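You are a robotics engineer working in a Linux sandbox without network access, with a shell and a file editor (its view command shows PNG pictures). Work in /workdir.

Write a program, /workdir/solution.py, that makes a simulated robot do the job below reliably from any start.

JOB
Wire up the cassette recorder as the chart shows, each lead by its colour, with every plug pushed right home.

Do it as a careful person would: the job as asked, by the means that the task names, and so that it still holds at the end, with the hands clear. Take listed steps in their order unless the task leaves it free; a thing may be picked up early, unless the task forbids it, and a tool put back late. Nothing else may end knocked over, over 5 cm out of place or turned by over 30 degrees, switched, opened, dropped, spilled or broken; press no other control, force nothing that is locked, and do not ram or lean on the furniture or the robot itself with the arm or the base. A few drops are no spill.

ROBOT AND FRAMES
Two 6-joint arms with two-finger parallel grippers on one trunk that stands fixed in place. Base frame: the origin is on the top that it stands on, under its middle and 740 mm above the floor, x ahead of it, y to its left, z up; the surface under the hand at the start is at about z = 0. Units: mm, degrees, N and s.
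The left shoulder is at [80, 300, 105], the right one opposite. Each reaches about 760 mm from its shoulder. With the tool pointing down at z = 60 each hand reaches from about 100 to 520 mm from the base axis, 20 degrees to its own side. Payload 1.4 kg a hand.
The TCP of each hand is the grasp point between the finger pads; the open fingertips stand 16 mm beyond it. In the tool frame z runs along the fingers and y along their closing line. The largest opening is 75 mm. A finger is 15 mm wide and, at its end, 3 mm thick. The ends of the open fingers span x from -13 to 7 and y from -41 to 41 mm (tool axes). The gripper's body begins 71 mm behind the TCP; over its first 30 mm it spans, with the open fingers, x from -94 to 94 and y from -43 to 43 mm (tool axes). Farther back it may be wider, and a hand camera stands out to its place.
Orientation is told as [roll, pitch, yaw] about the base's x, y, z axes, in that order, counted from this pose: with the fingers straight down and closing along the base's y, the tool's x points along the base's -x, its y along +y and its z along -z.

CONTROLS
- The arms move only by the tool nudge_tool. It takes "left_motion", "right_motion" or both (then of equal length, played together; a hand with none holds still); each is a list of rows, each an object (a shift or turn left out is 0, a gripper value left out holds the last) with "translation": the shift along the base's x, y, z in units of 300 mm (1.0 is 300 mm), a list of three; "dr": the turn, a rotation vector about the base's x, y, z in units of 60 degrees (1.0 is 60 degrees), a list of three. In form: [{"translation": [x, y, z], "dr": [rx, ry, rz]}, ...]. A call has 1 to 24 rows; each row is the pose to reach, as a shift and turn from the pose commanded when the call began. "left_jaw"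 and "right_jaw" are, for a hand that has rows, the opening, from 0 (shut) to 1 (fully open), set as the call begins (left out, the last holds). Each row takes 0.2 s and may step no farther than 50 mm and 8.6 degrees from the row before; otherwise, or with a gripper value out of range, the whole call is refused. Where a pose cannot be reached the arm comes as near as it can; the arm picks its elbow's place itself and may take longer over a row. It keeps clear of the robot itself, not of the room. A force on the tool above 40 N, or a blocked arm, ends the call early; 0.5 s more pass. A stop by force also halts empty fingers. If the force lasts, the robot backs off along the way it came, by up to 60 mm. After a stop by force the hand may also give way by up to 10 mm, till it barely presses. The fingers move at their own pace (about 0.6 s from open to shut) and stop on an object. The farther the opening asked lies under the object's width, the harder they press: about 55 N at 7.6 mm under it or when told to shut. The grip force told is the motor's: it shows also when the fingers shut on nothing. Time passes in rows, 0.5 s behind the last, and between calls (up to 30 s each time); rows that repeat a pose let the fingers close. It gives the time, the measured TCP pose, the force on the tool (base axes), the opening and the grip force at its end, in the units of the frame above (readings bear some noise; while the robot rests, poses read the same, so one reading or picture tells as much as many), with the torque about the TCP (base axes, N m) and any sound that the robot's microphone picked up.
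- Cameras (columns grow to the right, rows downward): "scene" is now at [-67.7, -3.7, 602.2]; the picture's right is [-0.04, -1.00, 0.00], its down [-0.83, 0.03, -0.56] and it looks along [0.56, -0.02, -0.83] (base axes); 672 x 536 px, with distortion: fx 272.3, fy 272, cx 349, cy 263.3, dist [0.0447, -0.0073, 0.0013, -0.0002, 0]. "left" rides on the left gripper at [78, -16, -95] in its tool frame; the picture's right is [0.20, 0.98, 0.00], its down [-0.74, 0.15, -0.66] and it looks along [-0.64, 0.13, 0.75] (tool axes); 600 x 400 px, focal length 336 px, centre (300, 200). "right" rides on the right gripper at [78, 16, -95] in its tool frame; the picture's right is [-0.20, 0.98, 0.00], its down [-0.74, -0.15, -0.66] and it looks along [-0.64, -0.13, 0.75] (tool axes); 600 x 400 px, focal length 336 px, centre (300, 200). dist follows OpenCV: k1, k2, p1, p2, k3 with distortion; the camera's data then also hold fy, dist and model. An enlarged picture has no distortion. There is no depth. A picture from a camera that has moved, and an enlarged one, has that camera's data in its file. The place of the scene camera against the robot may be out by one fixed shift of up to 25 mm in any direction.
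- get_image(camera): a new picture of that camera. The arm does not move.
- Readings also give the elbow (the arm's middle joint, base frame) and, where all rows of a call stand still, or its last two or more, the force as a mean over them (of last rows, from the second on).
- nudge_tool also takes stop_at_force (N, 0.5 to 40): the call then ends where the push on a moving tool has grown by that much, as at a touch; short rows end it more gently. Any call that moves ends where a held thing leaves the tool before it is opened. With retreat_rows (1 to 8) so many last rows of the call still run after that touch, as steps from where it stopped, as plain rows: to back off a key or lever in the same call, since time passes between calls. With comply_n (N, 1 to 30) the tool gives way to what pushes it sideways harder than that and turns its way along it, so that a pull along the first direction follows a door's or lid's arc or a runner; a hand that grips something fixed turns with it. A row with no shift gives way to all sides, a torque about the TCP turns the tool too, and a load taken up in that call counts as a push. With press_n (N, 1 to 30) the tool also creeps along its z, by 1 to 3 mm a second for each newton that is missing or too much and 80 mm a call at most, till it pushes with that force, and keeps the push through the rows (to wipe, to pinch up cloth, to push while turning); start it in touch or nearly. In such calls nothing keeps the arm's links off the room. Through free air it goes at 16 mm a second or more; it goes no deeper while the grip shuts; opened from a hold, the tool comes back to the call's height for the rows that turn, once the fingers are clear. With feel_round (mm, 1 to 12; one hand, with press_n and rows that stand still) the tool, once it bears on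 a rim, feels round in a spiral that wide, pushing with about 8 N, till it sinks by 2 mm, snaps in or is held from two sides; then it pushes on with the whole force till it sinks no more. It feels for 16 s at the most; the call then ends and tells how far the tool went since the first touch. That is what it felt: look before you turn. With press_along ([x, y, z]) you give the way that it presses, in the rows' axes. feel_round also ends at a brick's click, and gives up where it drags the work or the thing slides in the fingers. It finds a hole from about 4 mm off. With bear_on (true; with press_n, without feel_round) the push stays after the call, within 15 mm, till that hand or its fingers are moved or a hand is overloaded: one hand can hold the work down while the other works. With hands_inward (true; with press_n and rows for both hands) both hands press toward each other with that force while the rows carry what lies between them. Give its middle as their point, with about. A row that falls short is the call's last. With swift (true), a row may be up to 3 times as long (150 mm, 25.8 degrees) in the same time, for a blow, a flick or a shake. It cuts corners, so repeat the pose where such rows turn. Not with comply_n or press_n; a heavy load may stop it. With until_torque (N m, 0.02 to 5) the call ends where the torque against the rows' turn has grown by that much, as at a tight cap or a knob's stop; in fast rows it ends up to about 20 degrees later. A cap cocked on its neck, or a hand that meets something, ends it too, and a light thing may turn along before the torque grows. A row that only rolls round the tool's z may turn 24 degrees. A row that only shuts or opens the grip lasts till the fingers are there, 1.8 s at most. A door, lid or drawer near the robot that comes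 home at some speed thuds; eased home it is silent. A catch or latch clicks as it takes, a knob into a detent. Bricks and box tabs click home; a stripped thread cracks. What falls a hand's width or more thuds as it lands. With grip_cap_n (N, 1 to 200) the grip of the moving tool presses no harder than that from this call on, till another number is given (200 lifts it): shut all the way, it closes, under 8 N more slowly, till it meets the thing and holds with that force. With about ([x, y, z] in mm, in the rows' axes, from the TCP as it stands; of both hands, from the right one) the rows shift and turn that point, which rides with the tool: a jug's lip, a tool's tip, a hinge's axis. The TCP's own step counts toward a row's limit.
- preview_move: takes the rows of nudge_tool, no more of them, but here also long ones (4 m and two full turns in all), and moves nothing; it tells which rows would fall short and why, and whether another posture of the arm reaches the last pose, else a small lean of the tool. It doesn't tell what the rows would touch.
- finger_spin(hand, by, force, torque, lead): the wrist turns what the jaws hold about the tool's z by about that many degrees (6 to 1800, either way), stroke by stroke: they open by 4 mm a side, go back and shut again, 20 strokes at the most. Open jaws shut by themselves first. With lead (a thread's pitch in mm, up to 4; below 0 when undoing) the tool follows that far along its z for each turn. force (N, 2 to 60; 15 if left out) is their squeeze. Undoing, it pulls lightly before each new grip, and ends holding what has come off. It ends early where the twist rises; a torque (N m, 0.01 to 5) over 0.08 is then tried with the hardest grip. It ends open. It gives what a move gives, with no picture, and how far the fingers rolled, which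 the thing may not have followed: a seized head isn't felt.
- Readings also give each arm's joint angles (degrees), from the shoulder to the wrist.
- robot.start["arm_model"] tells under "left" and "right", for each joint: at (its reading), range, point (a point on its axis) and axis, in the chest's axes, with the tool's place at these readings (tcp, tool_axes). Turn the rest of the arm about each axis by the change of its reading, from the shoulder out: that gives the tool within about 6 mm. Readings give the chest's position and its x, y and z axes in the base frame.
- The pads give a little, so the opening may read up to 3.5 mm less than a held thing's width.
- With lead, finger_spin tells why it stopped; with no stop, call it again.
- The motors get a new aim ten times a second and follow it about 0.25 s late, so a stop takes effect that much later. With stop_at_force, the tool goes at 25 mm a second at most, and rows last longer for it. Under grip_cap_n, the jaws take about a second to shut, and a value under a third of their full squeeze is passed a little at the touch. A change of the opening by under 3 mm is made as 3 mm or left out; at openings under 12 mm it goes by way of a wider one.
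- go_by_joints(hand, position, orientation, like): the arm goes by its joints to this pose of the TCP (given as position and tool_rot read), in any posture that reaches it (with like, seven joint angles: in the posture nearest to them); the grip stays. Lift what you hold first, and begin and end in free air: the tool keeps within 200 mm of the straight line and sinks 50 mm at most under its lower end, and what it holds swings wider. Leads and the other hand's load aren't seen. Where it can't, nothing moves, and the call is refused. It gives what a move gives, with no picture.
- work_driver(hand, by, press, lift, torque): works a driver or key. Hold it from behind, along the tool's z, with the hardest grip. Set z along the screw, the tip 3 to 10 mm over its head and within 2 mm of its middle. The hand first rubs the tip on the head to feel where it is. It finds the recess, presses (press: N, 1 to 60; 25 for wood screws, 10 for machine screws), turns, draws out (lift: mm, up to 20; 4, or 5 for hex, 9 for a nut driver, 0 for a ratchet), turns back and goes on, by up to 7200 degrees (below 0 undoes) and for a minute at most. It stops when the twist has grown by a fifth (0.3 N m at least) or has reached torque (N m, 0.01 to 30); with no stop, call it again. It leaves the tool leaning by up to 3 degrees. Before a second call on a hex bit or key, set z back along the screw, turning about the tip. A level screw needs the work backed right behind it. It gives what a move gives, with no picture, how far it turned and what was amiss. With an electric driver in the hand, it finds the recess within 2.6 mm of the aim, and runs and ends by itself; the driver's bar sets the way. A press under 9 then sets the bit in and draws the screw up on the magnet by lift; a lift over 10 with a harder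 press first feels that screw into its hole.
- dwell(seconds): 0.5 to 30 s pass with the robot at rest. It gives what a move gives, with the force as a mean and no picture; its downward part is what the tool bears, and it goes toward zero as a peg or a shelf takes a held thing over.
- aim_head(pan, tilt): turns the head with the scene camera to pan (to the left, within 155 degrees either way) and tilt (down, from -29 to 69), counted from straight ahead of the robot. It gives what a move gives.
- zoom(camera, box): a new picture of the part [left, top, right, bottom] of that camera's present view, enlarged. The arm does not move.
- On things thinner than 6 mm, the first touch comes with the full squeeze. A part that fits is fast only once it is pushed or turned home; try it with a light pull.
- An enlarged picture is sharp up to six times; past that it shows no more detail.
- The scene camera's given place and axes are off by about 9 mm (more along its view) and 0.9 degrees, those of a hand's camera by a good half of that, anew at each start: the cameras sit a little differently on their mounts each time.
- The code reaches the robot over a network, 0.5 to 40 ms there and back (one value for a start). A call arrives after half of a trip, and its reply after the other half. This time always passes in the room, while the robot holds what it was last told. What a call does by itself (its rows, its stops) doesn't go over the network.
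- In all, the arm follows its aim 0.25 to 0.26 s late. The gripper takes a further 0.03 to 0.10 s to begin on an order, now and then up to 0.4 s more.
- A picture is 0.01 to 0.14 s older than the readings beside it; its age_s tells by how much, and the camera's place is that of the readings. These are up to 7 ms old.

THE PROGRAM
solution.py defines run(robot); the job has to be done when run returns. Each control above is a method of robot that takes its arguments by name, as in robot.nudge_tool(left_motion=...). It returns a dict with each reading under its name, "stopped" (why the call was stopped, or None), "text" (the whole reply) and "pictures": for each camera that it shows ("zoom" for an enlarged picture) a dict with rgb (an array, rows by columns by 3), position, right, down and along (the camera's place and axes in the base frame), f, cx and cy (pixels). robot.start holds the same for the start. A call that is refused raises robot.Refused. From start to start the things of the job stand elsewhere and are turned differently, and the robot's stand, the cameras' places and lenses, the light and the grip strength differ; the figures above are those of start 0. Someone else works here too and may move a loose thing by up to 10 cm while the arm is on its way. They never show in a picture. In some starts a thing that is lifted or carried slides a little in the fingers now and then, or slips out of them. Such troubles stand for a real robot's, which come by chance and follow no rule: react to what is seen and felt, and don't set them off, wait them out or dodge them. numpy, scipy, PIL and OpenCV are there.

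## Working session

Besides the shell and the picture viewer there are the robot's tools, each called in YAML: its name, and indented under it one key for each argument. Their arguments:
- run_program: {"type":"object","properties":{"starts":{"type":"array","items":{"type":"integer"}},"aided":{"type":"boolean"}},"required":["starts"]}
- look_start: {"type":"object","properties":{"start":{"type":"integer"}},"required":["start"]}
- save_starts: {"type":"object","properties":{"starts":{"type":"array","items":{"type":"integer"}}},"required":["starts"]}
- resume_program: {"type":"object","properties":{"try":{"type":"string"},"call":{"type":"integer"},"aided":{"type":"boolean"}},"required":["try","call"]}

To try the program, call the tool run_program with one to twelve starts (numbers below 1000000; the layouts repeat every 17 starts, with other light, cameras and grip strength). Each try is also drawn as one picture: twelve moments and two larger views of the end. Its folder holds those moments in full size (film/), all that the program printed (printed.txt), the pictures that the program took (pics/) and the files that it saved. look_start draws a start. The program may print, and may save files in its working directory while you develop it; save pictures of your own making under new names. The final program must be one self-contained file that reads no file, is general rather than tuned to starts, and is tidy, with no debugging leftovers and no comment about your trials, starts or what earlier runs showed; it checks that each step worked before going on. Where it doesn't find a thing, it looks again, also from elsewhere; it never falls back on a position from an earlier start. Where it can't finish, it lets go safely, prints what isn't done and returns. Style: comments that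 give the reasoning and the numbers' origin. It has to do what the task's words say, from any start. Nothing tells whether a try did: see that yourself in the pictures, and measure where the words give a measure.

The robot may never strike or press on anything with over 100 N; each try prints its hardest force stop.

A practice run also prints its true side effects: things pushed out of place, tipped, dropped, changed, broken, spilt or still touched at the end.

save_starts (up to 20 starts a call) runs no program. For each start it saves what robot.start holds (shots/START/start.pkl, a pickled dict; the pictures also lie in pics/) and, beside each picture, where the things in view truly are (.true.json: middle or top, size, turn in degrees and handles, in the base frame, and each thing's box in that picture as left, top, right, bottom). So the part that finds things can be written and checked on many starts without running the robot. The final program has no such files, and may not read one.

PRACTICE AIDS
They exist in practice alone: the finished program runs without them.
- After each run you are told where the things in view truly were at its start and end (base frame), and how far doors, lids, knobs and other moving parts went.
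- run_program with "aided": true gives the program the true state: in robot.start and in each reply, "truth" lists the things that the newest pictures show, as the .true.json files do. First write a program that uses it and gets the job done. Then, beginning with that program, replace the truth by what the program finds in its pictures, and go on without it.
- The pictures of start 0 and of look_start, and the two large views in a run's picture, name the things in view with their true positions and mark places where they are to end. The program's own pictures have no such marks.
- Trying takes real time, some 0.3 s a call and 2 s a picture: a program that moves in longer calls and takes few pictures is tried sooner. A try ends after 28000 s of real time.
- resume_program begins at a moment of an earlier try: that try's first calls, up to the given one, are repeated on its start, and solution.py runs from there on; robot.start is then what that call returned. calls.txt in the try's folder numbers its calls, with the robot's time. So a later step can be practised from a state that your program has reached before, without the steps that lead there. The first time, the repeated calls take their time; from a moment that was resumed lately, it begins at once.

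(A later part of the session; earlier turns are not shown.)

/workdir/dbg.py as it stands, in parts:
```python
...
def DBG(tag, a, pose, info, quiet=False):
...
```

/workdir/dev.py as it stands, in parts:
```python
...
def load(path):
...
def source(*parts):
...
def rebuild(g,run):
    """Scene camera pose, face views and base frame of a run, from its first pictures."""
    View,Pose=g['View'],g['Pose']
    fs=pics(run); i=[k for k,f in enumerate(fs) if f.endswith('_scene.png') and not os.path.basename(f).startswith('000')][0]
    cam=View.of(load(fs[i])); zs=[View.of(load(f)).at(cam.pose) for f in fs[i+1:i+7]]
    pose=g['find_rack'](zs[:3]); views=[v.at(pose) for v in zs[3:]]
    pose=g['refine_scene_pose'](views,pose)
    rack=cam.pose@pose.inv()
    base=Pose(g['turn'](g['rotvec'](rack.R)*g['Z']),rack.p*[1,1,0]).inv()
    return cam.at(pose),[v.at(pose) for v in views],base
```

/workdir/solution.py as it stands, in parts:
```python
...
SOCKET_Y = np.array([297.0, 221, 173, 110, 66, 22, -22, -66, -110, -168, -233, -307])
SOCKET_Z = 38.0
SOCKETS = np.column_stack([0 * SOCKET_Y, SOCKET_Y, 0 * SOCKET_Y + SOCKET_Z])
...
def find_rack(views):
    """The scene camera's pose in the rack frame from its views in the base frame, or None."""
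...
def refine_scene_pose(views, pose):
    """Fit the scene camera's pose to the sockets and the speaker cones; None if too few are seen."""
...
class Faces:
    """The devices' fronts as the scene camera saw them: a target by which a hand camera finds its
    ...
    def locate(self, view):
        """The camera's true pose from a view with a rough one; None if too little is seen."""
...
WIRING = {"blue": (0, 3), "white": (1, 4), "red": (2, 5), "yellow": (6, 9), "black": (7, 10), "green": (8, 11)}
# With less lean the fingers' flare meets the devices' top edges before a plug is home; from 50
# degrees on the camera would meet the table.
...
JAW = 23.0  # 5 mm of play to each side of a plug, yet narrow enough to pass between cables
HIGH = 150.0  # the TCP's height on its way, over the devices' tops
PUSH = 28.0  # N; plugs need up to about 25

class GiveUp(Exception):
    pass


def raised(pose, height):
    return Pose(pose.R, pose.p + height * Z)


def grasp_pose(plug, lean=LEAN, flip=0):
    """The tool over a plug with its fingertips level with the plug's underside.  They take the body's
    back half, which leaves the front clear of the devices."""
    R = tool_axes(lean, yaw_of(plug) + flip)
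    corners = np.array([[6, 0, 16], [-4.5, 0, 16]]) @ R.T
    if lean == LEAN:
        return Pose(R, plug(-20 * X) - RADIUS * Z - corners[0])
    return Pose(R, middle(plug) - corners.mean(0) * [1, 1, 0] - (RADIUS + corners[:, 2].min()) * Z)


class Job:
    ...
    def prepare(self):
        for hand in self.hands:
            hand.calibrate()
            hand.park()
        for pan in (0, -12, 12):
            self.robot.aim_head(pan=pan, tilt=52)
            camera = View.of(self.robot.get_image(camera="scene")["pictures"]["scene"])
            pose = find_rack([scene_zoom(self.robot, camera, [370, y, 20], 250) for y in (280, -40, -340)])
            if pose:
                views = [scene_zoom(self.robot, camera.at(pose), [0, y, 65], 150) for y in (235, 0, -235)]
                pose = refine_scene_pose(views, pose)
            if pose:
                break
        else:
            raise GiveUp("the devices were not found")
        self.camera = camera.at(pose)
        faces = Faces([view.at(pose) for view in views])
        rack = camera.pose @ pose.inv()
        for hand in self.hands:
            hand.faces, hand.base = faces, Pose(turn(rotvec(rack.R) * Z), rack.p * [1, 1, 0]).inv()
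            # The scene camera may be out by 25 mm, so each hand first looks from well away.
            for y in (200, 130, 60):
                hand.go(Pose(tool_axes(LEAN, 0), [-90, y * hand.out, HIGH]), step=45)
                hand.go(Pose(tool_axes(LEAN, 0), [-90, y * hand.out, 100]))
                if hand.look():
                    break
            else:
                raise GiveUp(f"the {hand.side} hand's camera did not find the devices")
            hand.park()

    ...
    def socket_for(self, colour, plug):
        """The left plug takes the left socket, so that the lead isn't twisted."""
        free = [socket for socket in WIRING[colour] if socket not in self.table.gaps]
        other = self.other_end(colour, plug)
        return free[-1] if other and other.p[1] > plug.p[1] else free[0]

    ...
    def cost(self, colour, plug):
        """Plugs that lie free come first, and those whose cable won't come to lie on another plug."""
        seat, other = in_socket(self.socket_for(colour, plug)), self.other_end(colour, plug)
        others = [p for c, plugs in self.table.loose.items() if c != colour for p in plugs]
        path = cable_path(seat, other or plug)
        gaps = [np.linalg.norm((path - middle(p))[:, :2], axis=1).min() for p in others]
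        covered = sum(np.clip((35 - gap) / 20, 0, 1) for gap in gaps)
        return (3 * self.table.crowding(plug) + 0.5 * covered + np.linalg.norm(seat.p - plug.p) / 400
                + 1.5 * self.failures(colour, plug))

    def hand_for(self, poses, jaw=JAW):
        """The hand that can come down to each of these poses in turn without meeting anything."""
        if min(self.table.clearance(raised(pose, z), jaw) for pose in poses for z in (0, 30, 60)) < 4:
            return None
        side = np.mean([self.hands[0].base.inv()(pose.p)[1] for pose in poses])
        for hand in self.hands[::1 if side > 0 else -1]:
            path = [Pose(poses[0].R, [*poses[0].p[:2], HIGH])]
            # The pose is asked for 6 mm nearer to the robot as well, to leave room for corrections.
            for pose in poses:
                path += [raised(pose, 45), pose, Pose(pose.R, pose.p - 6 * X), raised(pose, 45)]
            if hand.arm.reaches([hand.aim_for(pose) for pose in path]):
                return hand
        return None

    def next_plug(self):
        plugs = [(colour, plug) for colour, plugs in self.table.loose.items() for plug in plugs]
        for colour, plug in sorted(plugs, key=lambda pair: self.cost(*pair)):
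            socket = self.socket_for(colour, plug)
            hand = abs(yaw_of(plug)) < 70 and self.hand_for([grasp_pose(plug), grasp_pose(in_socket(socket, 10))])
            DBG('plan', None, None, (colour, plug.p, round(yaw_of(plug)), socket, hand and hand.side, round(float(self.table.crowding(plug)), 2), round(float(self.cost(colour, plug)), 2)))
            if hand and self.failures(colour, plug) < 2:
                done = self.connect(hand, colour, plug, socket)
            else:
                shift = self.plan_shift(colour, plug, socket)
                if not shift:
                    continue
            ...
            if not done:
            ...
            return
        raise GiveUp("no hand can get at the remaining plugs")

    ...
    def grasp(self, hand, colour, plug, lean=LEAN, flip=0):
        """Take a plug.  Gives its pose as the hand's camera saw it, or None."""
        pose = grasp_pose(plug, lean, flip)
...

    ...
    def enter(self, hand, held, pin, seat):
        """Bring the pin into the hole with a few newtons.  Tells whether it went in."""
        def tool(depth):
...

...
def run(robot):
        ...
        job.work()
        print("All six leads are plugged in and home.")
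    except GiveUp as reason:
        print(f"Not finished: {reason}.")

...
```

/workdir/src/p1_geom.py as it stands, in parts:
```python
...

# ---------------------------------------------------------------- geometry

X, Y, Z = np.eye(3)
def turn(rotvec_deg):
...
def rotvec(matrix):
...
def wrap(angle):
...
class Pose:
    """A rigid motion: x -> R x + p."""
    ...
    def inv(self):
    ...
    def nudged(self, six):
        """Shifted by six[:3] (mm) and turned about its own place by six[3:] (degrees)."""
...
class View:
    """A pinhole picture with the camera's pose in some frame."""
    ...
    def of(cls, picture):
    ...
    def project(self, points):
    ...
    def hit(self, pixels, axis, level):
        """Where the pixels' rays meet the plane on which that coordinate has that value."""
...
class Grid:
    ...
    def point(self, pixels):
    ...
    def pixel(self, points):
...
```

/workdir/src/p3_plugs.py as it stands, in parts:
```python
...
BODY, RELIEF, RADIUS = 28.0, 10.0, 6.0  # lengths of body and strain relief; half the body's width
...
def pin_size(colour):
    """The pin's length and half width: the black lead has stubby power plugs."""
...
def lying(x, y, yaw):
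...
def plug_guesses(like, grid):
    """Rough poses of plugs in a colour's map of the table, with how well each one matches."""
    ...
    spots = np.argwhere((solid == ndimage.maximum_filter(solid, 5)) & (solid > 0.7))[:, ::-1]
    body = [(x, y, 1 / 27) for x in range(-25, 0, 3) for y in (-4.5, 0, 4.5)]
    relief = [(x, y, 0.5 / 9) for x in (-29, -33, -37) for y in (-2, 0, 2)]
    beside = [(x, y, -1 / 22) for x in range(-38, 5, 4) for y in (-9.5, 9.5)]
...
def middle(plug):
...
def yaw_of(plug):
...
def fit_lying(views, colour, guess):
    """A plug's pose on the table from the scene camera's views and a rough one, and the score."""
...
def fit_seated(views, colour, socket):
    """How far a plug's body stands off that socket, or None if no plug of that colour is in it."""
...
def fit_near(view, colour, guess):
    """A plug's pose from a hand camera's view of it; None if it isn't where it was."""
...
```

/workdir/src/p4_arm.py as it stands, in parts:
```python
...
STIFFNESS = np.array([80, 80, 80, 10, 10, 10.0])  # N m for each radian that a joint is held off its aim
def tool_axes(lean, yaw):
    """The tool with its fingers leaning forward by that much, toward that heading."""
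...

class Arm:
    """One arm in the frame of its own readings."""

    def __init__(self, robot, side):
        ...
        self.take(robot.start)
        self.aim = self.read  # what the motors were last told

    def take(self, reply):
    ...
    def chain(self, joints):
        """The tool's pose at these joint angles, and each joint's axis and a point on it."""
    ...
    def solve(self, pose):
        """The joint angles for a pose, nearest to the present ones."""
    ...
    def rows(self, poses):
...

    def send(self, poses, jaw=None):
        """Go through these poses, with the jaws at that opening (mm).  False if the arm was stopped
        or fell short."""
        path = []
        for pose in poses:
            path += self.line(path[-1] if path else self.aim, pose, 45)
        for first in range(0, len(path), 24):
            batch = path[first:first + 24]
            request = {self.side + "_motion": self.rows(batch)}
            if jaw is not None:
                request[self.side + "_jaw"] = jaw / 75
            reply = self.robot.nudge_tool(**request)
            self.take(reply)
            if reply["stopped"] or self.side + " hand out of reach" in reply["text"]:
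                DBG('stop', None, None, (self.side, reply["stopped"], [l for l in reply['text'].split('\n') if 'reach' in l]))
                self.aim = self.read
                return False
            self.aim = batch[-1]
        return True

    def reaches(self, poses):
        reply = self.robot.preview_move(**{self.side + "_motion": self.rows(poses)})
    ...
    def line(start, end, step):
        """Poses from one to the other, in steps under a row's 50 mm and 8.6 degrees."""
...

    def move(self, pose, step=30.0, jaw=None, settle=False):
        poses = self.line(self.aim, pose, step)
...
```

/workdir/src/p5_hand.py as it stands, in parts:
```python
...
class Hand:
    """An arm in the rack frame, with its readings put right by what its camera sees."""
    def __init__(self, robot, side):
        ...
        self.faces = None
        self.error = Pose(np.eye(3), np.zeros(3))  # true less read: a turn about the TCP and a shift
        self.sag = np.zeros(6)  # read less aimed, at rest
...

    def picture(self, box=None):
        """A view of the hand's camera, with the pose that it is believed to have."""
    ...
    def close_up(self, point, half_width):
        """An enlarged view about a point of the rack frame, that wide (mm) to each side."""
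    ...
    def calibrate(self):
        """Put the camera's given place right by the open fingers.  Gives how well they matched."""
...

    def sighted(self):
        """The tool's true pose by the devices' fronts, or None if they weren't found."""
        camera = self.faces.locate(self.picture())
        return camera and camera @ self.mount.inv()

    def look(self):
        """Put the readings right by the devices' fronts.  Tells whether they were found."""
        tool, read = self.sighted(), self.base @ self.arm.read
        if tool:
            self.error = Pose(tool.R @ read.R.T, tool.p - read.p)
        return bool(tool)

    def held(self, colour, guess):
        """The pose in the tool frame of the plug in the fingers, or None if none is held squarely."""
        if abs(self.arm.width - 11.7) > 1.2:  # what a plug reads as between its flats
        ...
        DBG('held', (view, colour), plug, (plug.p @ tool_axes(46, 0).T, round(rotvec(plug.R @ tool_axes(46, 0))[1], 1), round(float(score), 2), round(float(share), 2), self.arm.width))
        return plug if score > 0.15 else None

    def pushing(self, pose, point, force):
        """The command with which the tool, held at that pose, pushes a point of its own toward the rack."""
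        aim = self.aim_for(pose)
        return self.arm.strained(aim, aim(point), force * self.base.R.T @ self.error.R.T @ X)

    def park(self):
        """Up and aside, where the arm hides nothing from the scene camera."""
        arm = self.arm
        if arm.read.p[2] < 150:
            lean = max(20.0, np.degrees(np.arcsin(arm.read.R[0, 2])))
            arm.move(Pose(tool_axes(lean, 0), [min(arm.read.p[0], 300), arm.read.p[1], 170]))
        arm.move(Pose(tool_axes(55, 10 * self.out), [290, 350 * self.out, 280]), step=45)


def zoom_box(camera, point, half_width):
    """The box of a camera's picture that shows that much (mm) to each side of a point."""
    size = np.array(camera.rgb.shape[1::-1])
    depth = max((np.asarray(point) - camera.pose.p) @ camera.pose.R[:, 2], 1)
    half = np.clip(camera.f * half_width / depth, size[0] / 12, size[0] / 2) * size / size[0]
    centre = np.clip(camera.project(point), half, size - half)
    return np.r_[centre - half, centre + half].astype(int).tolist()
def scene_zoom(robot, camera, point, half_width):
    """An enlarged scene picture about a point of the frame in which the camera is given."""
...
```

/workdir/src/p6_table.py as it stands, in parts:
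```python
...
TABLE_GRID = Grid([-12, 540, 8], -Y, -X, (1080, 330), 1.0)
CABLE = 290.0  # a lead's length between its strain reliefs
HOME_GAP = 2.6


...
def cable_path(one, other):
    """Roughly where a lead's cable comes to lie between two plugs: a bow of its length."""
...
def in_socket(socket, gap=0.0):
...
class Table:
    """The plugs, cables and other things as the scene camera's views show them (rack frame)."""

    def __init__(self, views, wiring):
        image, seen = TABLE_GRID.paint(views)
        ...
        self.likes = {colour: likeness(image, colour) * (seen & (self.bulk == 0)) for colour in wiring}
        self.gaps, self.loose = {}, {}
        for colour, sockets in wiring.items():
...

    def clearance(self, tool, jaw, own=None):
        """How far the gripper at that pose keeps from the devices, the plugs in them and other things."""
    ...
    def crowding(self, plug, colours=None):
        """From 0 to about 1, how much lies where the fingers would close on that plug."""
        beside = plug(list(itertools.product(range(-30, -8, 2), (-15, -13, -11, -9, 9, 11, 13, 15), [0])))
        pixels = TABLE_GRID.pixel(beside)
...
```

View /workdir/v/a.png

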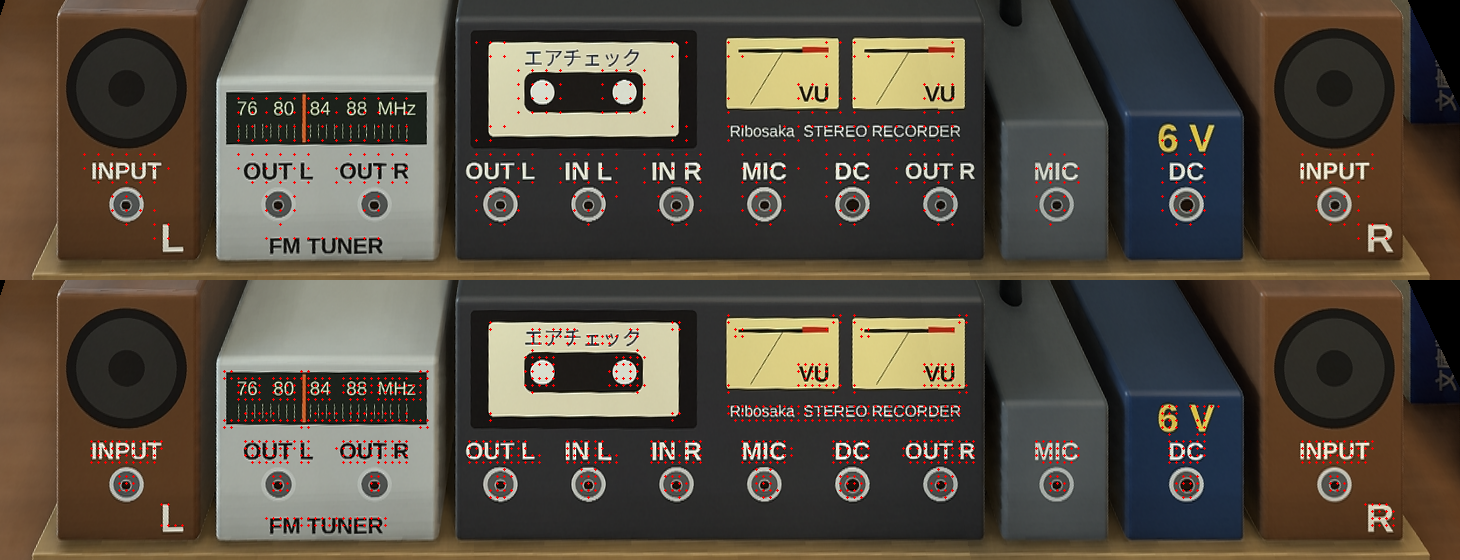

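```bash
cd /workdir && python3 - <<'E'
s=open('src/p4_arm.py').read()
s=s.replace('''class Arm:
    """One arm''','''class Stopped(Exception):
    """A move ended early: by force, by a plug's slipping out or at the arm's reach."""


class Arm:
    """One arm''')
i=s.index('    def send(self'); j=s.index('    def reaches(')
s=s[:i]+'''    def send(self, poses, jaw=None):
        """Go through these poses, with the jaws at that opening (mm)."""
        path = []
        for pose in poses:
            path += self.line(path[-1] if path else self.aim, pose, 45)
        for first in range(0, len(path), 24):
            batch = path[first:first + 24]
            request = {self.side + "_motion": self.rows(batch)}
            if jaw is not None:
                request[self.side + "_jaw"], self.jaw = jaw / 75, jaw
            reply = self.robot.nudge_tool(**request)
            self.take(reply)
            if reply["stopped"] or self.side + " hand out of reach" in reply["text"]:
                DBG('stop', None, None, (self.side, reply["stopped"], [l for l in reply['text'].split('\\n') if 'reach' in l], self.force))
                self.aim = self.read
                raise Stopped
            self.aim = batch[-1]

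'''+s[j:]
i=s.index('    def move(self')
s=s[:i]+'''    def move(self, pose, step=30.0, jaw=None):
        self.send(self.line(self.aim, pose, step) + [pose], jaw)

    def trembling(self, poses, sizes):
        """The poses with all joints swung to and fro by these sizes (degrees).  Each joint swings in
        the sense that makes the swings cancel best at the fingers."""
        tool, axes, points = self.chain(self.solve(poses[-1]))
        senses = np.array(list(itertools.product((1, -1), repeat=6)))
        sense = senses[np.linalg.norm(senses @ np.cross(axes, tool(25 * Z) - points), axis=1).argmin()]
        swings = np.asarray(sizes) * (-1.0) ** np.arange(len(poses))
        return [self.chain(self.solve(pose) + swing * sense)[0] for pose, swing in zip(poses, swings)]

    def settle(self, pose, step=30.0, jaw=None):
        """Go to a pose in free air.  Friction holds each joint up to half a degree off its aim, which
        is 3 mm at the fingers; a fading shake leaves them there to about half a millimetre.  What is
        left is sag, or the robot's own backing off after a stop, so commands count from there on."""
        shake = self.trembling([pose] * 8, np.linspace(1.0, 0.2, 8))
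        self.send(self.line(self.aim, pose, step) + shake + [pose], jaw)
        self.aim = self.read

    def creep(self, poses):
        """Go through poses close together, trembling so that no joint sticks and lags behind."""
        self.send(self.trembling(poses, 0.5) + poses[-1:])

    def strained(self, pose, point, force):
        """The command with which the arm, held at that pose, pushes with that force at that point.
        A command that merely lay beyond the pose would fold the soft wrist and push askew."""
        joints = self.solve(pose)
        _, axes, points = self.chain(joints)
        torques = np.cross(axes, point - points) @ force / 1000
        return self.chain(joints + np.degrees(torques / STIFFNESS))[0]


'''
s=s.replace('''        self.aim = self.read  # what the motors were last told
''','''        self.aim, self.jaw = self.read, self.width  # what the motors were last told
''')
open('src/p4_arm.py','w').write(s)

s=open('src/p5_hand.py').read()
i=s.index('        self.error = Pose(np.eye(3), np.zeros(3))  # true'); j=s.index('    def picture(')
s=s[:i]+'''        self.looks = []  # each look's pose as read, and the error: true less read, a turn and a shift

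    def error(self, pose):
        """The readings' error as the look nearest to that pose showed it, and the doubt in it (mm):
        the joints' play, and the error's drift of about 5 mm for every 100 mm of way."""
        if not self.looks:
            return Pose(np.eye(3), np.zeros(3)), 15.0
        ways = [np.linalg.norm(at.p - pose.p) + 3 * np.linalg.norm(rotvec(at.R @ pose.R.T))
                for at, _ in self.looks]
        # The play shifts from move to move, so the last look counts if it was anywhere near.
        best = -1 if ways[-1] < min(ways) + 40 else int(np.argmin(ways))
        return self.looks[best][1], min(2.5 + 0.05 * ways[best], 12)

    @property
    def pose(self):
        read = self.base @ self.arm.read
        error = self.error(read)[0]
        return Pose(error.R @ read.R, read.p + error.p)

    @property
    def holding(self):
        return self.arm.jaw == 0 and self.arm.width > 7

    def aim_for(self, pose):
        """The command that brings the tool to that true pose."""
        error = self.error(pose)[0]
        return self.base.inv() @ Pose(error.R.T @ pose.R, pose.p - error.p)

    def go(self, pose, step=30.0, jaw=None):
        self.arm.move(self.aim_for(pose), step, jaw)

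    def settle(self, pose, step=30.0):
        self.arm.settle(self.aim_for(pose), step)

    def set_jaw(self, jaw):
        """Open or shut the jaws, and wait the second that they may take."""
        self.arm.send([self.arm.aim] * 5, jaw)

'''+s[j:]
i=s.index('    def sighted('); j=s.index('    def held(')
s=s[:i]+'''    def sighted(self):
        """The tool's true pose by the devices' fronts, or None if they weren't found."""
        camera = self.faces.locate(self.picture(), self.error(self.base @ self.arm.read)[1])
        DBG('look', None, None, (self.side, self.pose.p, len(self.faces.good), camera and (camera @ self.mount.inv()).p - self.pose.p), quiet=bool(camera))
        return camera and camera @ self.mount.inv()

    def look(self):
        """Put the readings right by the devices' fronts.  Tells whether they were found."""
        tool, read = self.sighted(), self.base @ self.arm.read
        if tool:
            self.looks.append((tool, Pose(tool.R @ read.R.T, tool.p - read.p)))
        return bool(tool)

'''+s[j:]
s=s.replace("return plug if score > 0.15 else None","return plug if score > 0.25 else None")
i=s.index('    def pushing('); j=s.index('def zoom_box(')
s=s[:i]+'''    def pushing(self, pose, point, force):
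        """The command with which the tool, held at that pose, pushes a point of its own along the rack's x."""
        aim = self.aim_for(pose)
        return self.arm.strained(aim, aim(point), force * aim.R @ pose.R.T @ X)

    def park(self, wide=350):
        """From above the devices' tops up and aside, where the arm hides nothing from the scene camera."""
        arm, goal = self.arm, Pose(tool_axes(55, 10 * self.out), [290, wide * self.out, 280])
        # Leaning far near the shoulder, the arm would meet itself: then it goes by way of an upright pose.
        upright = Pose(tool_axes(10, 0), [*arm.read.p[:2], 230])
        for path in ([goal], [upright, goal], [upright, Pose(upright.R, goal.p), goal]):
            try:
                if arm.reaches(path):
                    return arm.send(path + [goal])
            except Stopped:
                pass
        raise GiveUp(f"the {self.side} arm could not be parked")


'''+s[j:]
open('src/p5_hand.py','w').write(s)

s=open('src/p1_geom.py').read()
s=s.replace('''# ---------------------------------------------------------------- geometry
''','''
class GiveUp(Exception):
    """The job can't be finished, for the reason given."""


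# ---------------------------------------------------------------- geometry
''')
open('src/p1_geom.py','w').write(s)

s=open('src/p3_plugs.py').read()
s=s.replace("body = [(x, y, 1 / 27) for x in range(-25, 0, 3)","body = [(x, y, 1 / 27) for x in range(-26, 0, 3)")
s=s.replace("for x in (-29, -33, -37) for y in (-2, 0, 2)","for x in (-30, -33, -36) for y in (-2, 0, 2)")
open('src/p3_plugs.py','w').write(s)

s=open('src/p6_table.py').read()
s=s.replace("HOME_GAP = 2.6\n","")
i=s.index('        self.gaps, self.loose = {}, {}'); j=s.index('    def clearance(')
s=s[:i]+'''        self.gaps, self.loose = {}, {}  # how far each seated plug stands off; the other plugs' poses
        for colour, sockets in wiring.items():
            like, missing = self.likes[colour].copy(), len(sockets)
            for socket in sockets:
                gap = fit_seated(views, colour, socket)
                if gap is not None:
                    self.gaps[socket], missing = gap, missing - 1
                    # Seen from above, the seated plug lies over the table too.
                    ends = views[0].project(in_socket(socket, gap)([0 * X, -(BODY + RELIEF) * X]))
                    ends = TABLE_GRID.pixel(views[0].hit(ends, 2, TABLE_GRID.origin[2])).astype(int)
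                    cv2.line(like, *ends.tolist(), 0, 14)
            guesses = plug_guesses(like, TABLE_GRID)[:5] if missing else []
            fits = [(rough, *fit_lying(views, colour, guess)) for rough, guess in guesses]
            fits.sort(key=lambda fit: -fit[0] - 2 * fit[2])
            DBG('lying', None, None, (colour, missing, [(round(f[0], 2), round(float(f[2]), 2)) for f in fits]), quiet=True)
            self.loose[colour] = [pose for rough, pose, fine in fits if rough > 0.95 * strict and fine > 0.17 * strict][:missing]
        self.image = image  #DBG

'''+s[j:]
s=s.replace("def __init__(self, views, wiring):","def __init__(self, views, wiring, strict=1.0):")
s=s.replace("itertools.product(range(-30, -8, 2)","itertools.product(range(-32, -8, 2)")
open('src/p6_table.py','w').write(s)
E
cat > src/p7_job.py <<'E'
# ---------------------------------------------------------------- the job

# The chart's sockets for each lead, counted from the left.
WIRING = {"blue": (0, 3), "white": (1, 4), "red": (2, 5), "yellow": (6, 9), "black": (7, 10), "green": (8, 11)}
# With less lean the fingers' flare meets the devices' top edges before a plug is home; from 50
# degrees on the camera would meet the table.
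LEAN = 46.0
JAW = 21.0  # 4.5 mm of play to each side of a plug, yet narrow enough to pass between cables
HIGH = 150.0  # the TCP's height on its way, over the devices' tops
PUSH = 28.0  # N; plugs need up to about 25
HOME_GAP = 1.2
STEPS = 24


def raised(pose, height):
    return Pose(pose.R, pose.p + height * Z)


def overhead(pose):
    return Pose(pose.R, [*pose.p[:2], HIGH])


def grasp_pose(plug, lean=LEAN, flip=0):
    """The tool over a plug with its fingertips level with the plug's underside.  They take the body's
    back half, which leaves the front clear of the devices."""
    R = tool_axes(lean, yaw_of(plug) + flip)
    corners = np.array([[6, 0, 16], [-4.5, 0, 16]]) @ R.T
    if lean == LEAN:
        return Pose(R, plug(-21 * X) - RADIUS * Z - corners[0])
    return Pose(R, middle(plug) - corners.mean(0) * [1, 1, 0] - (RADIUS + corners[:, 2].min()) * Z)


class Job:
    def __init__(self, robot):
        self.robot = robot
        self.hands = [Hand(robot, "left"), Hand(robot, "right")]
        self.table = None
        self.misses = []  # where attempts failed: (colour, place)
        self.taken = None  # the tool's pose where it took the plug that it holds

    def prepare(self):
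        for hand in self.hands:
            hand.calibrate()
            hand.arm.move(raised(hand.arm.read, 45))
            hand.park()
        for pan in (0, -12, 12):
            self.robot.aim_head(pan=pan, tilt=52)
            camera = View.of(self.robot.get_image(camera="scene")["pictures"]["scene"])
            pose = find_rack([scene_zoom(self.robot, camera, [370, y, 20], 250) for y in (280, -40, -340)])
            if pose:
                views = [scene_zoom(self.robot, camera.at(pose), [0, y, 65], 150) for y in (235, 0, -235)]
                pose = refine_scene_pose(views, pose)
            if pose:
                break
        else:
            raise GiveUp("the devices were not found")
        self.camera = camera.at(pose)
        faces = Faces([view.at(pose) for view in views])
        rack = camera.pose @ pose.inv()
        for hand in self.hands:
            hand.faces, hand.base = faces, Pose(turn(rotvec(rack.R) * Z), rack.p * [1, 1, 0]).inv()
            # The scene camera may be out by 25 mm, so each hand first looks from well away.
            for y in (130, 60, 200):
                pose = Pose(tool_axes(LEAN, 0), [-90, y * hand.out, 100])
                if hand.arm.reaches([hand.aim_for(overhead(pose)), hand.aim_for(pose)]):
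                    hand.go(overhead(pose), step=45)
                    hand.go(pose)
                    hand.look()
                    hand.go(overhead(pose))
                if hand.looks:
                    break
            else:
                raise GiveUp(f"the {hand.side} hand's camera did not find the devices")
            hand.park()

    def survey(self, strict=1.0):
        views = [scene_zoom(self.robot, self.camera, [-110, y, 10], 175) for y in (375, 125, -125, -375)]
        self.table = Table(views, WIRING, strict)
        DBG('table', self.table, None, None)

    def work(self):
        self.prepare()
        for _ in range(STEPS):
            self.survey()
            proud = [(colour, socket) for colour, sockets in WIRING.items() for socket in sockets
                     if self.table.gaps.get(socket, 0) > HOME_GAP
                     and self.failures(colour, in_socket(socket)) < 2]
            if proud:
                self.press_again(*proud[0])
            elif len(self.table.gaps) == len(SOCKETS):
                return
            else:
                if not any(self.table.loose.values()):
                    self.survey(0.75)
                self.next_plug()
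        raise GiveUp("too many attempts failed")

    # ------------------------------------------------------------ choosing

    def other_end(self, colour, plug):
        ends = [other for other in self.table.loose[colour] if other is not plug]
        ends += [in_socket(socket) for socket in WIRING[colour] if socket in self.table.gaps]
        return ends[0] if ends else None

    def socket_for(self, colour, plug):
        """The left plug takes the left socket, so that the lead isn't twisted."""
        free = [socket for socket in WIRING[colour] if socket not in self.table.gaps]
        other = self.other_end(colour, plug)
        return free[-1] if other and other.p[1] > plug.p[1] else free[0]

    def failures(self, colour, plug):
        return sum(c == colour and np.linalg.norm(place - plug.p) < 20 for c, place in self.misses)

    def cost(self, colour, plug):
        """Plugs that lie free come first, and those whose cable won't come to lie on another plug.
        Of a lead's two ends the one with the shorter way goes first, which drags the other less."""
        seat, other = in_socket(self.socket_for(colour, plug)), self.other_end(colour, plug)
        others = [p for c, plugs in self.table.loose.items() if c != colour for p in plugs]
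        path = cable_path(seat, other or plug)
        gaps = [np.linalg.norm((path - middle(p))[:, :2], axis=1).min() for p in others]
        covered = sum(np.clip((35 - gap) / 20, 0, 1) for gap in gaps)
        way = abs(seat.p[1] - plug.p[1]) / (100 if len(self.table.loose[colour]) == 2 else 400)
        return 3 * self.table.crowding(plug) + covered + way + 1.5 * self.failures(colour, plug)

    def hand_for(self, poses, hands=None, own=None):
        """The hand that can come down to each of these poses in turn without meeting anything."""
        if min(self.table.clearance(raised(pose, z), JAW, own) for pose in poses for z in (0, 30, 60)) < 3:
            return None
        side = np.mean([self.hands[0].base.inv()(pose.p)[1] for pose in poses])
        for hand in hands or self.hands[::1 if side > 0 else -1]:
            path = [overhead(poses[0])]
            # Each pose is asked for 8 mm nearer to the robot as well, to leave room for corrections.
            for pose in poses:
                path += [raised(pose, 60), pose, Pose(pose.R, pose.p - 8 * X), raised(pose, 60)]
            if hand.arm.reaches([hand.aim_for(pose) for pose in path + [overhead(poses[-1])]]):
                return hand
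        return None

    def carrier(self, plug, socket):
        """The hand that can take a plug as it lies and bring it to the socket."""
        poses = [grasp_pose(plug), grasp_pose(in_socket(socket, 26))]
        return self.hand_for(poses) if abs(yaw_of(plug)) < 85 else None

    def next_plug(self):
        plugs = [(colour, plug) for colour, plugs in self.table.loose.items() for plug in plugs]
        for colour, plug in sorted(plugs, key=lambda pair: self.cost(*pair)):
            socket = self.socket_for(colour, plug)
            hand = self.failures(colour, plug) % 3 < 2 and self.carrier(plug, socket)
            DBG('plan', None, None, (colour, plug.p, round(yaw_of(plug)), socket, hand and hand.side, round(float(self.table.crowding(plug)), 2), round(float(self.cost(colour, plug)), 2)))
            if hand:
                return self.attempt(self.connect, hand, colour, plug, socket)
            plan = self.plan_shift(colour, plug, socket)
            if plan:
                return self.attempt(self.shift, plan[0], colour, plug, *plan[1:])
        raise GiveUp("no hand can get at the remaining plugs" if plugs else "some plugs were not found")

    def free_spots(self, colour, plug, socket):
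        """Poses on the table to which the plug might be moved, the best first and 25 mm apart."""
        other, spots = self.other_end(colour, plug), []
        foreign = [c for c in WIRING if c != colour]
        for x, y in itertools.product(range(-45, -136, -15), range(-330, 331, 15)):
            spot = lying(x, y, 0)
            way = np.linalg.norm(spot.p - plug.p)
            if way + abs(yaw_of(plug)) < 25 or way > 220:
                continue
            if other and not 40 < np.linalg.norm((spot.p - other.p)[:2]) < 210:
                continue
            crowd = sum(self.table.crowding(lying(x, y + dy, 0), foreign) for dy in (-8, 0, 8))
            spots.append((crowd + way / 200 + abs(y - SOCKET_Y[socket]) / 400 + self.failures(colour, spot), spot))
        kept = []
        for _, spot in sorted(spots, key=lambda pair: pair[0]):
            if all(np.linalg.norm(spot.p - better.p) > 25 for better in kept):
                kept.append(spot)
        return kept

    def plan_shift(self, colour, plug, socket):
        """A hand, a better place and a steeper grasp for a plug that can't be taken as it lies."""
        grasps = [(hand, lean, flip) for lean in (25, 0, -25) for flip in (0, 180) for hand in self.hands
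                  if abs(wrap(yaw_of(plug) + flip)) < 130 and self.hand_for([grasp_pose(plug, lean, flip)], [hand])]
        if not grasps:
            return None
        spots = (spot for spot in self.free_spots(colour, plug, socket) if self.carrier(spot, socket))
        for spot in itertools.islice(spots, 8):
            # A plug that points backward is turned in two goes.
            for share, (hand, lean, flip) in itertools.product((0, 0.5), grasps):
                goal = lying(*spot.p[:2], share * yaw_of(plug))
                poses = [grasp_pose(plug, lean, flip), grasp_pose(goal, lean, flip)]
                if abs(wrap(yaw_of(goal) + flip)) < 130 and self.hand_for(poses, [hand]):
                    DBG('shift', None, None, (hand.side, goal.p, share, lean, flip))
                    return hand, goal, lean, flip
        return None

    # ------------------------------------------------------------ doing

    def attempt(self, action, hand, colour, plug, *details):
        """Do something with a plug, then let go and park the hand whatever came of it."""
        try:
            done = action(hand, colour, plug, *details)
        except Stopped:
            done = False
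        if not done:
            self.misses.append((colour, plug.p))
        self.let_go(hand)

    def let_go(self, hand):
        if hand.holding and self.taken:
            try:
                hand.go(Pose(hand.pose.R, [min(hand.pose.p[0], -55), hand.pose.p[1], self.taken.p[2] + 55]), step=15)
                self.put_down(hand, self.taken)
            except Stopped:
                pass
        for back in (6, 0, -6):
            try:
                hand.set_jaw(JAW + 4)
                pose = hand.pose.nudged([-back, 0, 0, 0, 0, 0])
                hand.go(raised(pose, 30), step=15)
                hand.go(overhead(pose), step=45)
                break
            except Stopped:
                pass
        hand.park()

    def grasp(self, hand, colour, plug, lean=LEAN, flip=0):
        """Take a plug.  Gives its pose as the hand's camera saw it, or None."""
        pose, on_table = grasp_pose(plug, lean, flip), plug.p[2] < 20
        hand.go(overhead(pose), step=45, jaw=JAW)
        hand.settle(raised(pose, 70))
        hand.look()
        hand.settle(raised(pose, 30))
        hand.look()
        # The plug may have been moved meanwhile, and only the hand's own view tells the last millimetres.
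        plug = fit_near(hand.close_up(middle(plug), 45), colour, plug)
        if plug is None:
            return None
        pose = grasp_pose(plug, lean, flip)
        hand.settle(raised(pose, 16))
        # Aiming 4 mm under the table lays the fingertips on it with a few newtons.
        hand.arm.creep([hand.aim_for(raised(pose, z)) for z in np.linspace(14, -4 * on_table, 10)])
        DBG('down', None, None, ((hand.pose.p - pose.p) @ plug.R, hand.arm.force))
        self.taken = pose if on_table else None
        hand.set_jaw(0)
        return plug if hand.holding else None

    def put_down(self, hand, pose):
        hand.go(raised(pose, 35), step=20)
        hand.settle(raised(pose, 16), step=10)
        hand.arm.creep([hand.aim_for(raised(pose, z)) for z in np.linspace(14, -1, 8)])
        hand.set_jaw(JAW + 4)

    def shift(self, hand, colour, plug, spot, lean, flip):
        found = self.grasp(hand, colour, plug, lean, flip)
        if found:
            hand.go(raised(grasp_pose(found, lean, flip), 35), step=15)
            self.put_down(hand, grasp_pose(spot, lean, flip))
            self.misses.append((colour, plug.p))  # should it spring back, it is not worth doing again
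        return bool(found)

    def connect(self, hand, colour, plug, socket):
        found = self.grasp(hand, colour, plug)
        if not found:
            return False
        pose, pin = grasp_pose(found), pin_size(colour)[0]
        hand.go(raised(pose, 30), step=10)
        held = hand.held(colour, Pose(tool_axes(LEAN, 0).T, pose.inv()(found.p) * [1, 0, 1]))
        if not held:
            return False
        # A plug with some way to go is carried over the cables that hang from the sockets.
        over = 28 * (abs(found.p[1] - SOCKET_Y[socket]) > 25)
        if over:
            hand.go(raised(pose, SOCKET_Z - RADIUS + over))
        hand.go(raised(in_socket(socket, pin + 22), over) @ held.inv(), step=20)
        hand.look()
        for offset in ((0, 0), (0, 0), (0, 1.5), (0, -1.5), (1.5, 0), (-1.5, 0)):
            hand.settle(in_socket(socket, pin + 10) @ held.inv(), step=15)
            held = hand.held(colour, held)
            if not held or self.table.clearance(in_socket(socket) @ held.inv(), 2 * RADIUS) < 2:
                return False  # the plug has slid in the fingers: it is laid down, to be taken afresh
            if self.enter(hand, held, pin, Pose(np.eye(3), SOCKETS[socket] + [0, *offset])):
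                self.taken = None
                self.push_home(hand, held, pin, socket)
                return True
        return False

    def press_again(self, colour, socket):
        plug = in_socket(socket, self.table.gaps[socket])
        hand = self.hand_for([grasp_pose(plug)], own=socket)
        DBG('proud', None, None, (colour, socket, hand and hand.side))
        if hand:
            self.attempt(self.press, hand, colour, plug, socket)
        self.misses.append((colour, in_socket(socket).p))

    def press(self, hand, colour, plug, socket):
        found = self.grasp(hand, colour, plug)
        if found and hand.look():
            held = hand.held(colour, Pose(tool_axes(LEAN, 0).T, hand.pose.inv()(found.p) * [1, 0, 1]))
            if held:
                self.push_home(hand, held, pin_size(colour)[0], socket)
        return True

    def enter(self, hand, held, pin, seat):
        """Bring the pin into the hole with a few newtons.  Tells whether it went in."""
        def tool(depth):
            return Pose(seat.R, seat.p + (depth - pin) * X) @ held.inv()
        tip = held(pin * X)
        hand.look()
        hand.arm.creep([hand.aim_for(tool(depth)) for depth in np.linspace(-9, -3, 8)])
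        if not hand.look():
            return False
        before = hand.pose(tip) - seat.p  #DBG
        hand.arm.creep([hand.pushing(tool(depth), tip, max(depth, 0) / 2) for depth in np.linspace(-3, 7, 14)])
        reached = (hand.sighted() or hand.pose)(tip) - seat.p
        DBG('enter', None, None, (before, reached, hand.arm.force))
        if reached[0] > 2.4:  # a pin that bears on the front reads up to 1.2 mm, one in the hole from 3.6
            return True
        hand.arm.creep([hand.pushing(tool(depth), tip, min(depth, 0) / 5) for depth in np.linspace(5, -9, 10)])
        return False

    def push_home(self, hand, held, pin, socket):
        home, tip = in_socket(socket) @ held.inv(), held(pin * X)
        log = []  #DBG
        force, gap = 4, pin
        while force < PUSH:
            was_home = gap < 1.5
            hand.arm.send([hand.pushing(home, tip, force + more) for more in (1, 2, 3, 4)])
            force += 4
            if force >= 12:
                gap = -(hand.sighted() or hand.pose)(held.p)[0]
                log.append(f"{force}/{-hand.arm.force[0]:.0f}N:{gap:.1f}")  #DBG
            if was_home or -hand.arm.force[0] > 33:
                break
        DBG('push', None, None, ' '.join(log))
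        if TEST: TEST(self, hand, home, tip, held, force)  #DBG
        hand.arm.send([hand.pushing(home, tip, eased) for eased in np.linspace(force, 2, 7)])


def run(robot):
    job = Job(robot)
    try:
        job.work()
        print("All six leads are plugged in and home.")
    except GiveUp as reason:
        print(f"Not finished: {reason}.")


E
python3 - <<'E'
s=open('/workdir/dbg.py').read()
s+='''TEST = None
'''
open('/workdir/dbg.py','w').write(s)
E
cat > x_block.py <<'E'
STEPS = 2
_T = [0]
def TEST(job, hand, home, tip, held, force):
    _T[0] += 1
    while force < 44:
        force += 1
        try:
            hand.arm.send([hand.pushing(home, tip, force)] * (1 if _T[0] == 1 else 3))
        finally:
            a, r = hand.arm.aim, hand.arm.read
            DBG('test', None, None, (force, hand.arm.force, a.p - r.p, round(np.linalg.norm(a.p - r.p)), round(np.linalg.norm(rotvec(a.R @ r.R.T)), 1), hand.arm.solve(a) - hand.arm.joints))
E
./mk.sh && cat x_block.py >> solution.py && python3 - <<'E'
import pickle
from dev import *
g=source(); globals().update({k:v for k,v in g.items() if not k.startswith('__')})
class R: start=pickle.load(open('shots/0/start.pkl','rb'))
a=Arm(R,'right')
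for p in ([350,-354,48],[350,-100,48],[290,-200,16],[350,50,48]):
    P=Pose(tool_axes(46,0),p)
    t=a.trembling([P,P],0.5)
    print(p,t[0](25*Z)-P(25*Z), a.chain(a.solve(P)+.5)[0](25*Z)-P(25*Z), rotvec(t[0].R@P.R.T))
E
```

```text
[350, -354, 48] [-0.05  0.73  0.38] [-5.06  2.8  -7.35] [-0.83 -0.39  0.49]
[350, -100, 48] [-0.69  1.18 -0.46] [-4.88 -2.3  -6.39] [-1.    0.07  0.55]
[290, -200, 16] [-0.12  0.37  0.25] [-5.04 -2.42 -5.87] [-0.96  0.18  0.53]
[350, 50, 48] [-1.91  1.3  -1.  ] [-4.63 -2.74 -6.6 ] [-1.01 -0.14  0.62]
```

run_program:
  starts: [0,3,7]

```text
start 0: the program ran to its end; ended at 139 s after 132 calls; force stops 0; side effects: none; picture: runs/016_start0/film.png
truly, at the start (base frame, mm): white lead middle [229.0, 98.0, 3.0]; white plug middle [316.0, 151.0, 6.0], turned -76.0 degrees; white plug middle [331.0, 93.0, 6.0], turned -76.0 degrees; red lead middle [215.0, -8.0, 3.0]; red plug middle [310.0, 31.0, 6.0], turned -85.0 degrees; red plug middle [315.0, -28.0, 6.0], turned -85.0 degrees; blue lead middle [177.0, 239.0, 3.0]; blue plug middle [276.0, 262.0, 6.0], turned -94.0 degrees; blue plug middle [272.0, 202.0, 6.0], turned -94.0 degrees; green lead middle [245.0, -361.0, 3.0]; green plug middle [324.0, -298.0, 6.0], turned -69.0 degrees; green plug middle [346.0, -353.0, 6.0], turned -69.0 degrees; yellow lead middle [227.0, -121.0, 3.0]; yellow plug middle [318.0, -75.0, 6.0], turned -81.0 degrees; yellow plug middle [328.0, -134.0, 6.0], turned -81.0 degrees; black lead middle [196.0, -199.0, 3.0]
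truly, at the end (base frame, mm): white lead middle [229.0, 98.0, 3.0]; white plug middle [316.0, 151.0, 6.0], turned -76.0 degrees; white plug middle [331.0, 93.0, 6.0], turned -76.0 degrees; red lead middle [276.0, -30.0, 14.0]; red plug middle [325.0, 48.0, 7.0], turned -63.0 degrees; red plug middle [393.0, -25.0, 38.0], turned -90.0 degrees; blue lead middle [177.0, 239.0, 3.0]; blue plug middle [276.0, 262.0, 6.0], turned -94.0 degrees; blue plug middle [272.0, 202.0, 6.0], turned -94.0 degrees; green lead middle [245.0, -361.0, 3.0]; green plug middle [324.0, -298.0, 6.0], turned -69.0 degrees; green plug middle [346.0, -353.0, 6.0], turned -69.0 degrees; yellow lead middle [277.0, -74.0, 15.0]; yellow plug middle [393.0, -69.0, 39.0], turned -89.0 degrees; yellow plug middle [339.0, -143.0, 7.0], turned -108.0 degrees; black lead middle [196.0, -199.0, 3.0]
Not finished: too many attempts failed.

start 3: the program ran to its end; ended at 140 s after 132 calls; force stops 0; side effects: none; picture: runs/016_start3/film.png
truly, at the start (base frame, mm): white lead middle [168.0, 211.0, 3.0]; white plug middle [269.0, 224.0, 6.0], turned -100.0 degrees; white plug middle [259.0, 165.0, 6.0], turned -100.0 degrees; red lead middle [210.0, 83.0, 3.0]; red plug middle [305.0, 120.0, 6.0], turned -86.0 degrees; red plug middle [309.0, 61.0, 6.0], turned -86.0 degrees; blue lead middle [187.0, 322.0, 3.0]; blue plug middle [283.0, 355.0, 6.0], turned -88.0 degrees; blue plug middle [285.0, 295.0, 6.0], turned -88.0 degrees; green lead middle [196.0, -233.0, 3.0]; green plug middle [297.0, -219.0, 6.0], turned -99.0 degrees; green plug middle [288.0, -278.0, 6.0], turned -99.0 degrees; yellow lead middle [215.0, -3.0, 3.0]; yellow plug middle [315.0,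 20.0, 6.0], turned -94.0 degrees; yellow plug middle [310.0, -40.0, 6.0], turned -94.0 degrees; black lead middle [235.0, -121.0, 3.0]
truly, at the end (base frame, mm): white lead middle [168.0, 211.0, 3.0]; white plug middle [269.0, 224.0, 6.0], turned -100.0 degrees; white plug middle [259.0, 165.0, 6.0], turned -100.0 degrees; red lead middle [277.0, 74.0, 16.0]; red plug middle [333.0, 149.0, 7.0], turned -64.0 degrees; red plug middle [393.0, 75.0, 38.0], turned -90.0 degrees; blue lead middle [187.0, 322.0, 3.0]; blue plug middle [283.0, 355.0, 6.0], turned -88.0 degrees; blue plug middle [285.0, 295.0, 6.0], turned -88.0 degrees; green lead middle [196.0, -233.0, 3.0]; green plug middle [297.0, -219.0, 6.0], turned -99.0 degrees; green plug middle [288.0, -278.0, 6.0], turned -99.0 degrees; yellow lead middle [275.0, 25.0, 13.0]; yellow plug middle [393.0, 31.0, 38.0], turned -90.0 degrees; yellow plug middle [328.0, -56.0, 7.0], turned -117.0 degrees; black lead middle [235.0, -121.0, 3.0]
Not finished: too many attempts failed.

start 7: the program crashed; ended at 1 s after 2 calls; force stops 0; side effects: none; picture: runs/016_start7/film.png
truly, at the start (base frame, mm): white lead middle [169.0, -51.0, 3.0]; white plug middle [266.0, -20.0, 6.0], turned -89.0 degrees; white plug middle [267.0, -80.0, 6.0], turned -89.0 degrees; red lead middle [254.0, -106.0, 4.0]; red plug middle [350.0, -78.0, 6.0], turned -88.0 degrees; red plug middle [352.0, -138.0, 6.0], turned -88.0 degrees; blue lead middle [238.0, 106.0, 3.0]; blue plug middle [297.0, 189.0, 6.0], turned -52.0 degrees; blue plug middle [333.0, 142.0, 6.0], turned -52.0 degrees; green lead middle [254.0, -365.0, 3.0]; green plug middle [350.0, -401.0, 6.0], turned -128.0 degrees;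 green plug middle [313.0, -448.0, 6.0], turned -128.0 degrees; yellow lead middle [186.0, -185.0, 3.0]; yellow plug middle [283.0, -151.0, 6.0], turned -88.0 degrees; yellow plug middle [285.0, -211.0, 6.0], turned -88.0 degrees; black lead middle [262.0, -261.0, 3.0]
truly, at the end (base frame, mm): white lead middle [169.0, -51.0, 3.0]; white plug middle [266.0, -20.0, 6.0], turned -89.0 degrees; white plug middle [267.0, -80.0, 6.0], turned -89.0 degrees; red lead middle [254.0, -106.0, 4.0]; red plug middle [350.0, -78.0, 6.0], turned -88.0 degrees; red plug middle [352.0, -138.0, 6.0], turned -88.0 degrees; blue lead middle [238.0, 106.0, 3.0]; blue plug middle [297.0, 189.0, 6.0], turned -52.0 degrees; blue plug middle [333.0, 142.0, 6.0], turned -52.0 degrees; green lead middle [254.0, -365.0, 3.0]; green plug middle [350.0, -401.0, 6.0], turned -128.0 degrees; green plug middle [313.0, -448.0, 6.0], turned -128.0 degrees; yellow lead middle [186.0, -185.0, 3.0]; yellow plug middle [283.0, -151.0, 6.0], turned -88.0 degrees; yellow plug middle [285.0, -211.0, 6.0], turned -88.0 degrees; black lead middle [262.0, -261.0, 3.0]
Traceback (most recent call last):
  File "solution.py", line 1256, in run
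    job.work()
    ~~~~~~~~^^
  File "solution.py", line 999, in work
    self.prepare()
    ~~~~~~~~~~~~^^
  File "solution.py", line 961, in prepare
    hand.arm.move(raised(hand.arm.read, 45))
    ~~~~~~~~~~~~~^^^^^^^^^^^^^^^^^^^^^^^^^^^
  File "solution.py", line 598, in move
    self.send(self.line(self.aim, pose, step) + [pose], jaw)
    ~~~~~~~~~^^^^^^^^^^^^^^^^^^^^^^^^^^^^^^^^^^^^^^^^^^^^^^^
  File "solution.py", line 583, in send
    raise Stopped
<run_path>.Stopped
```

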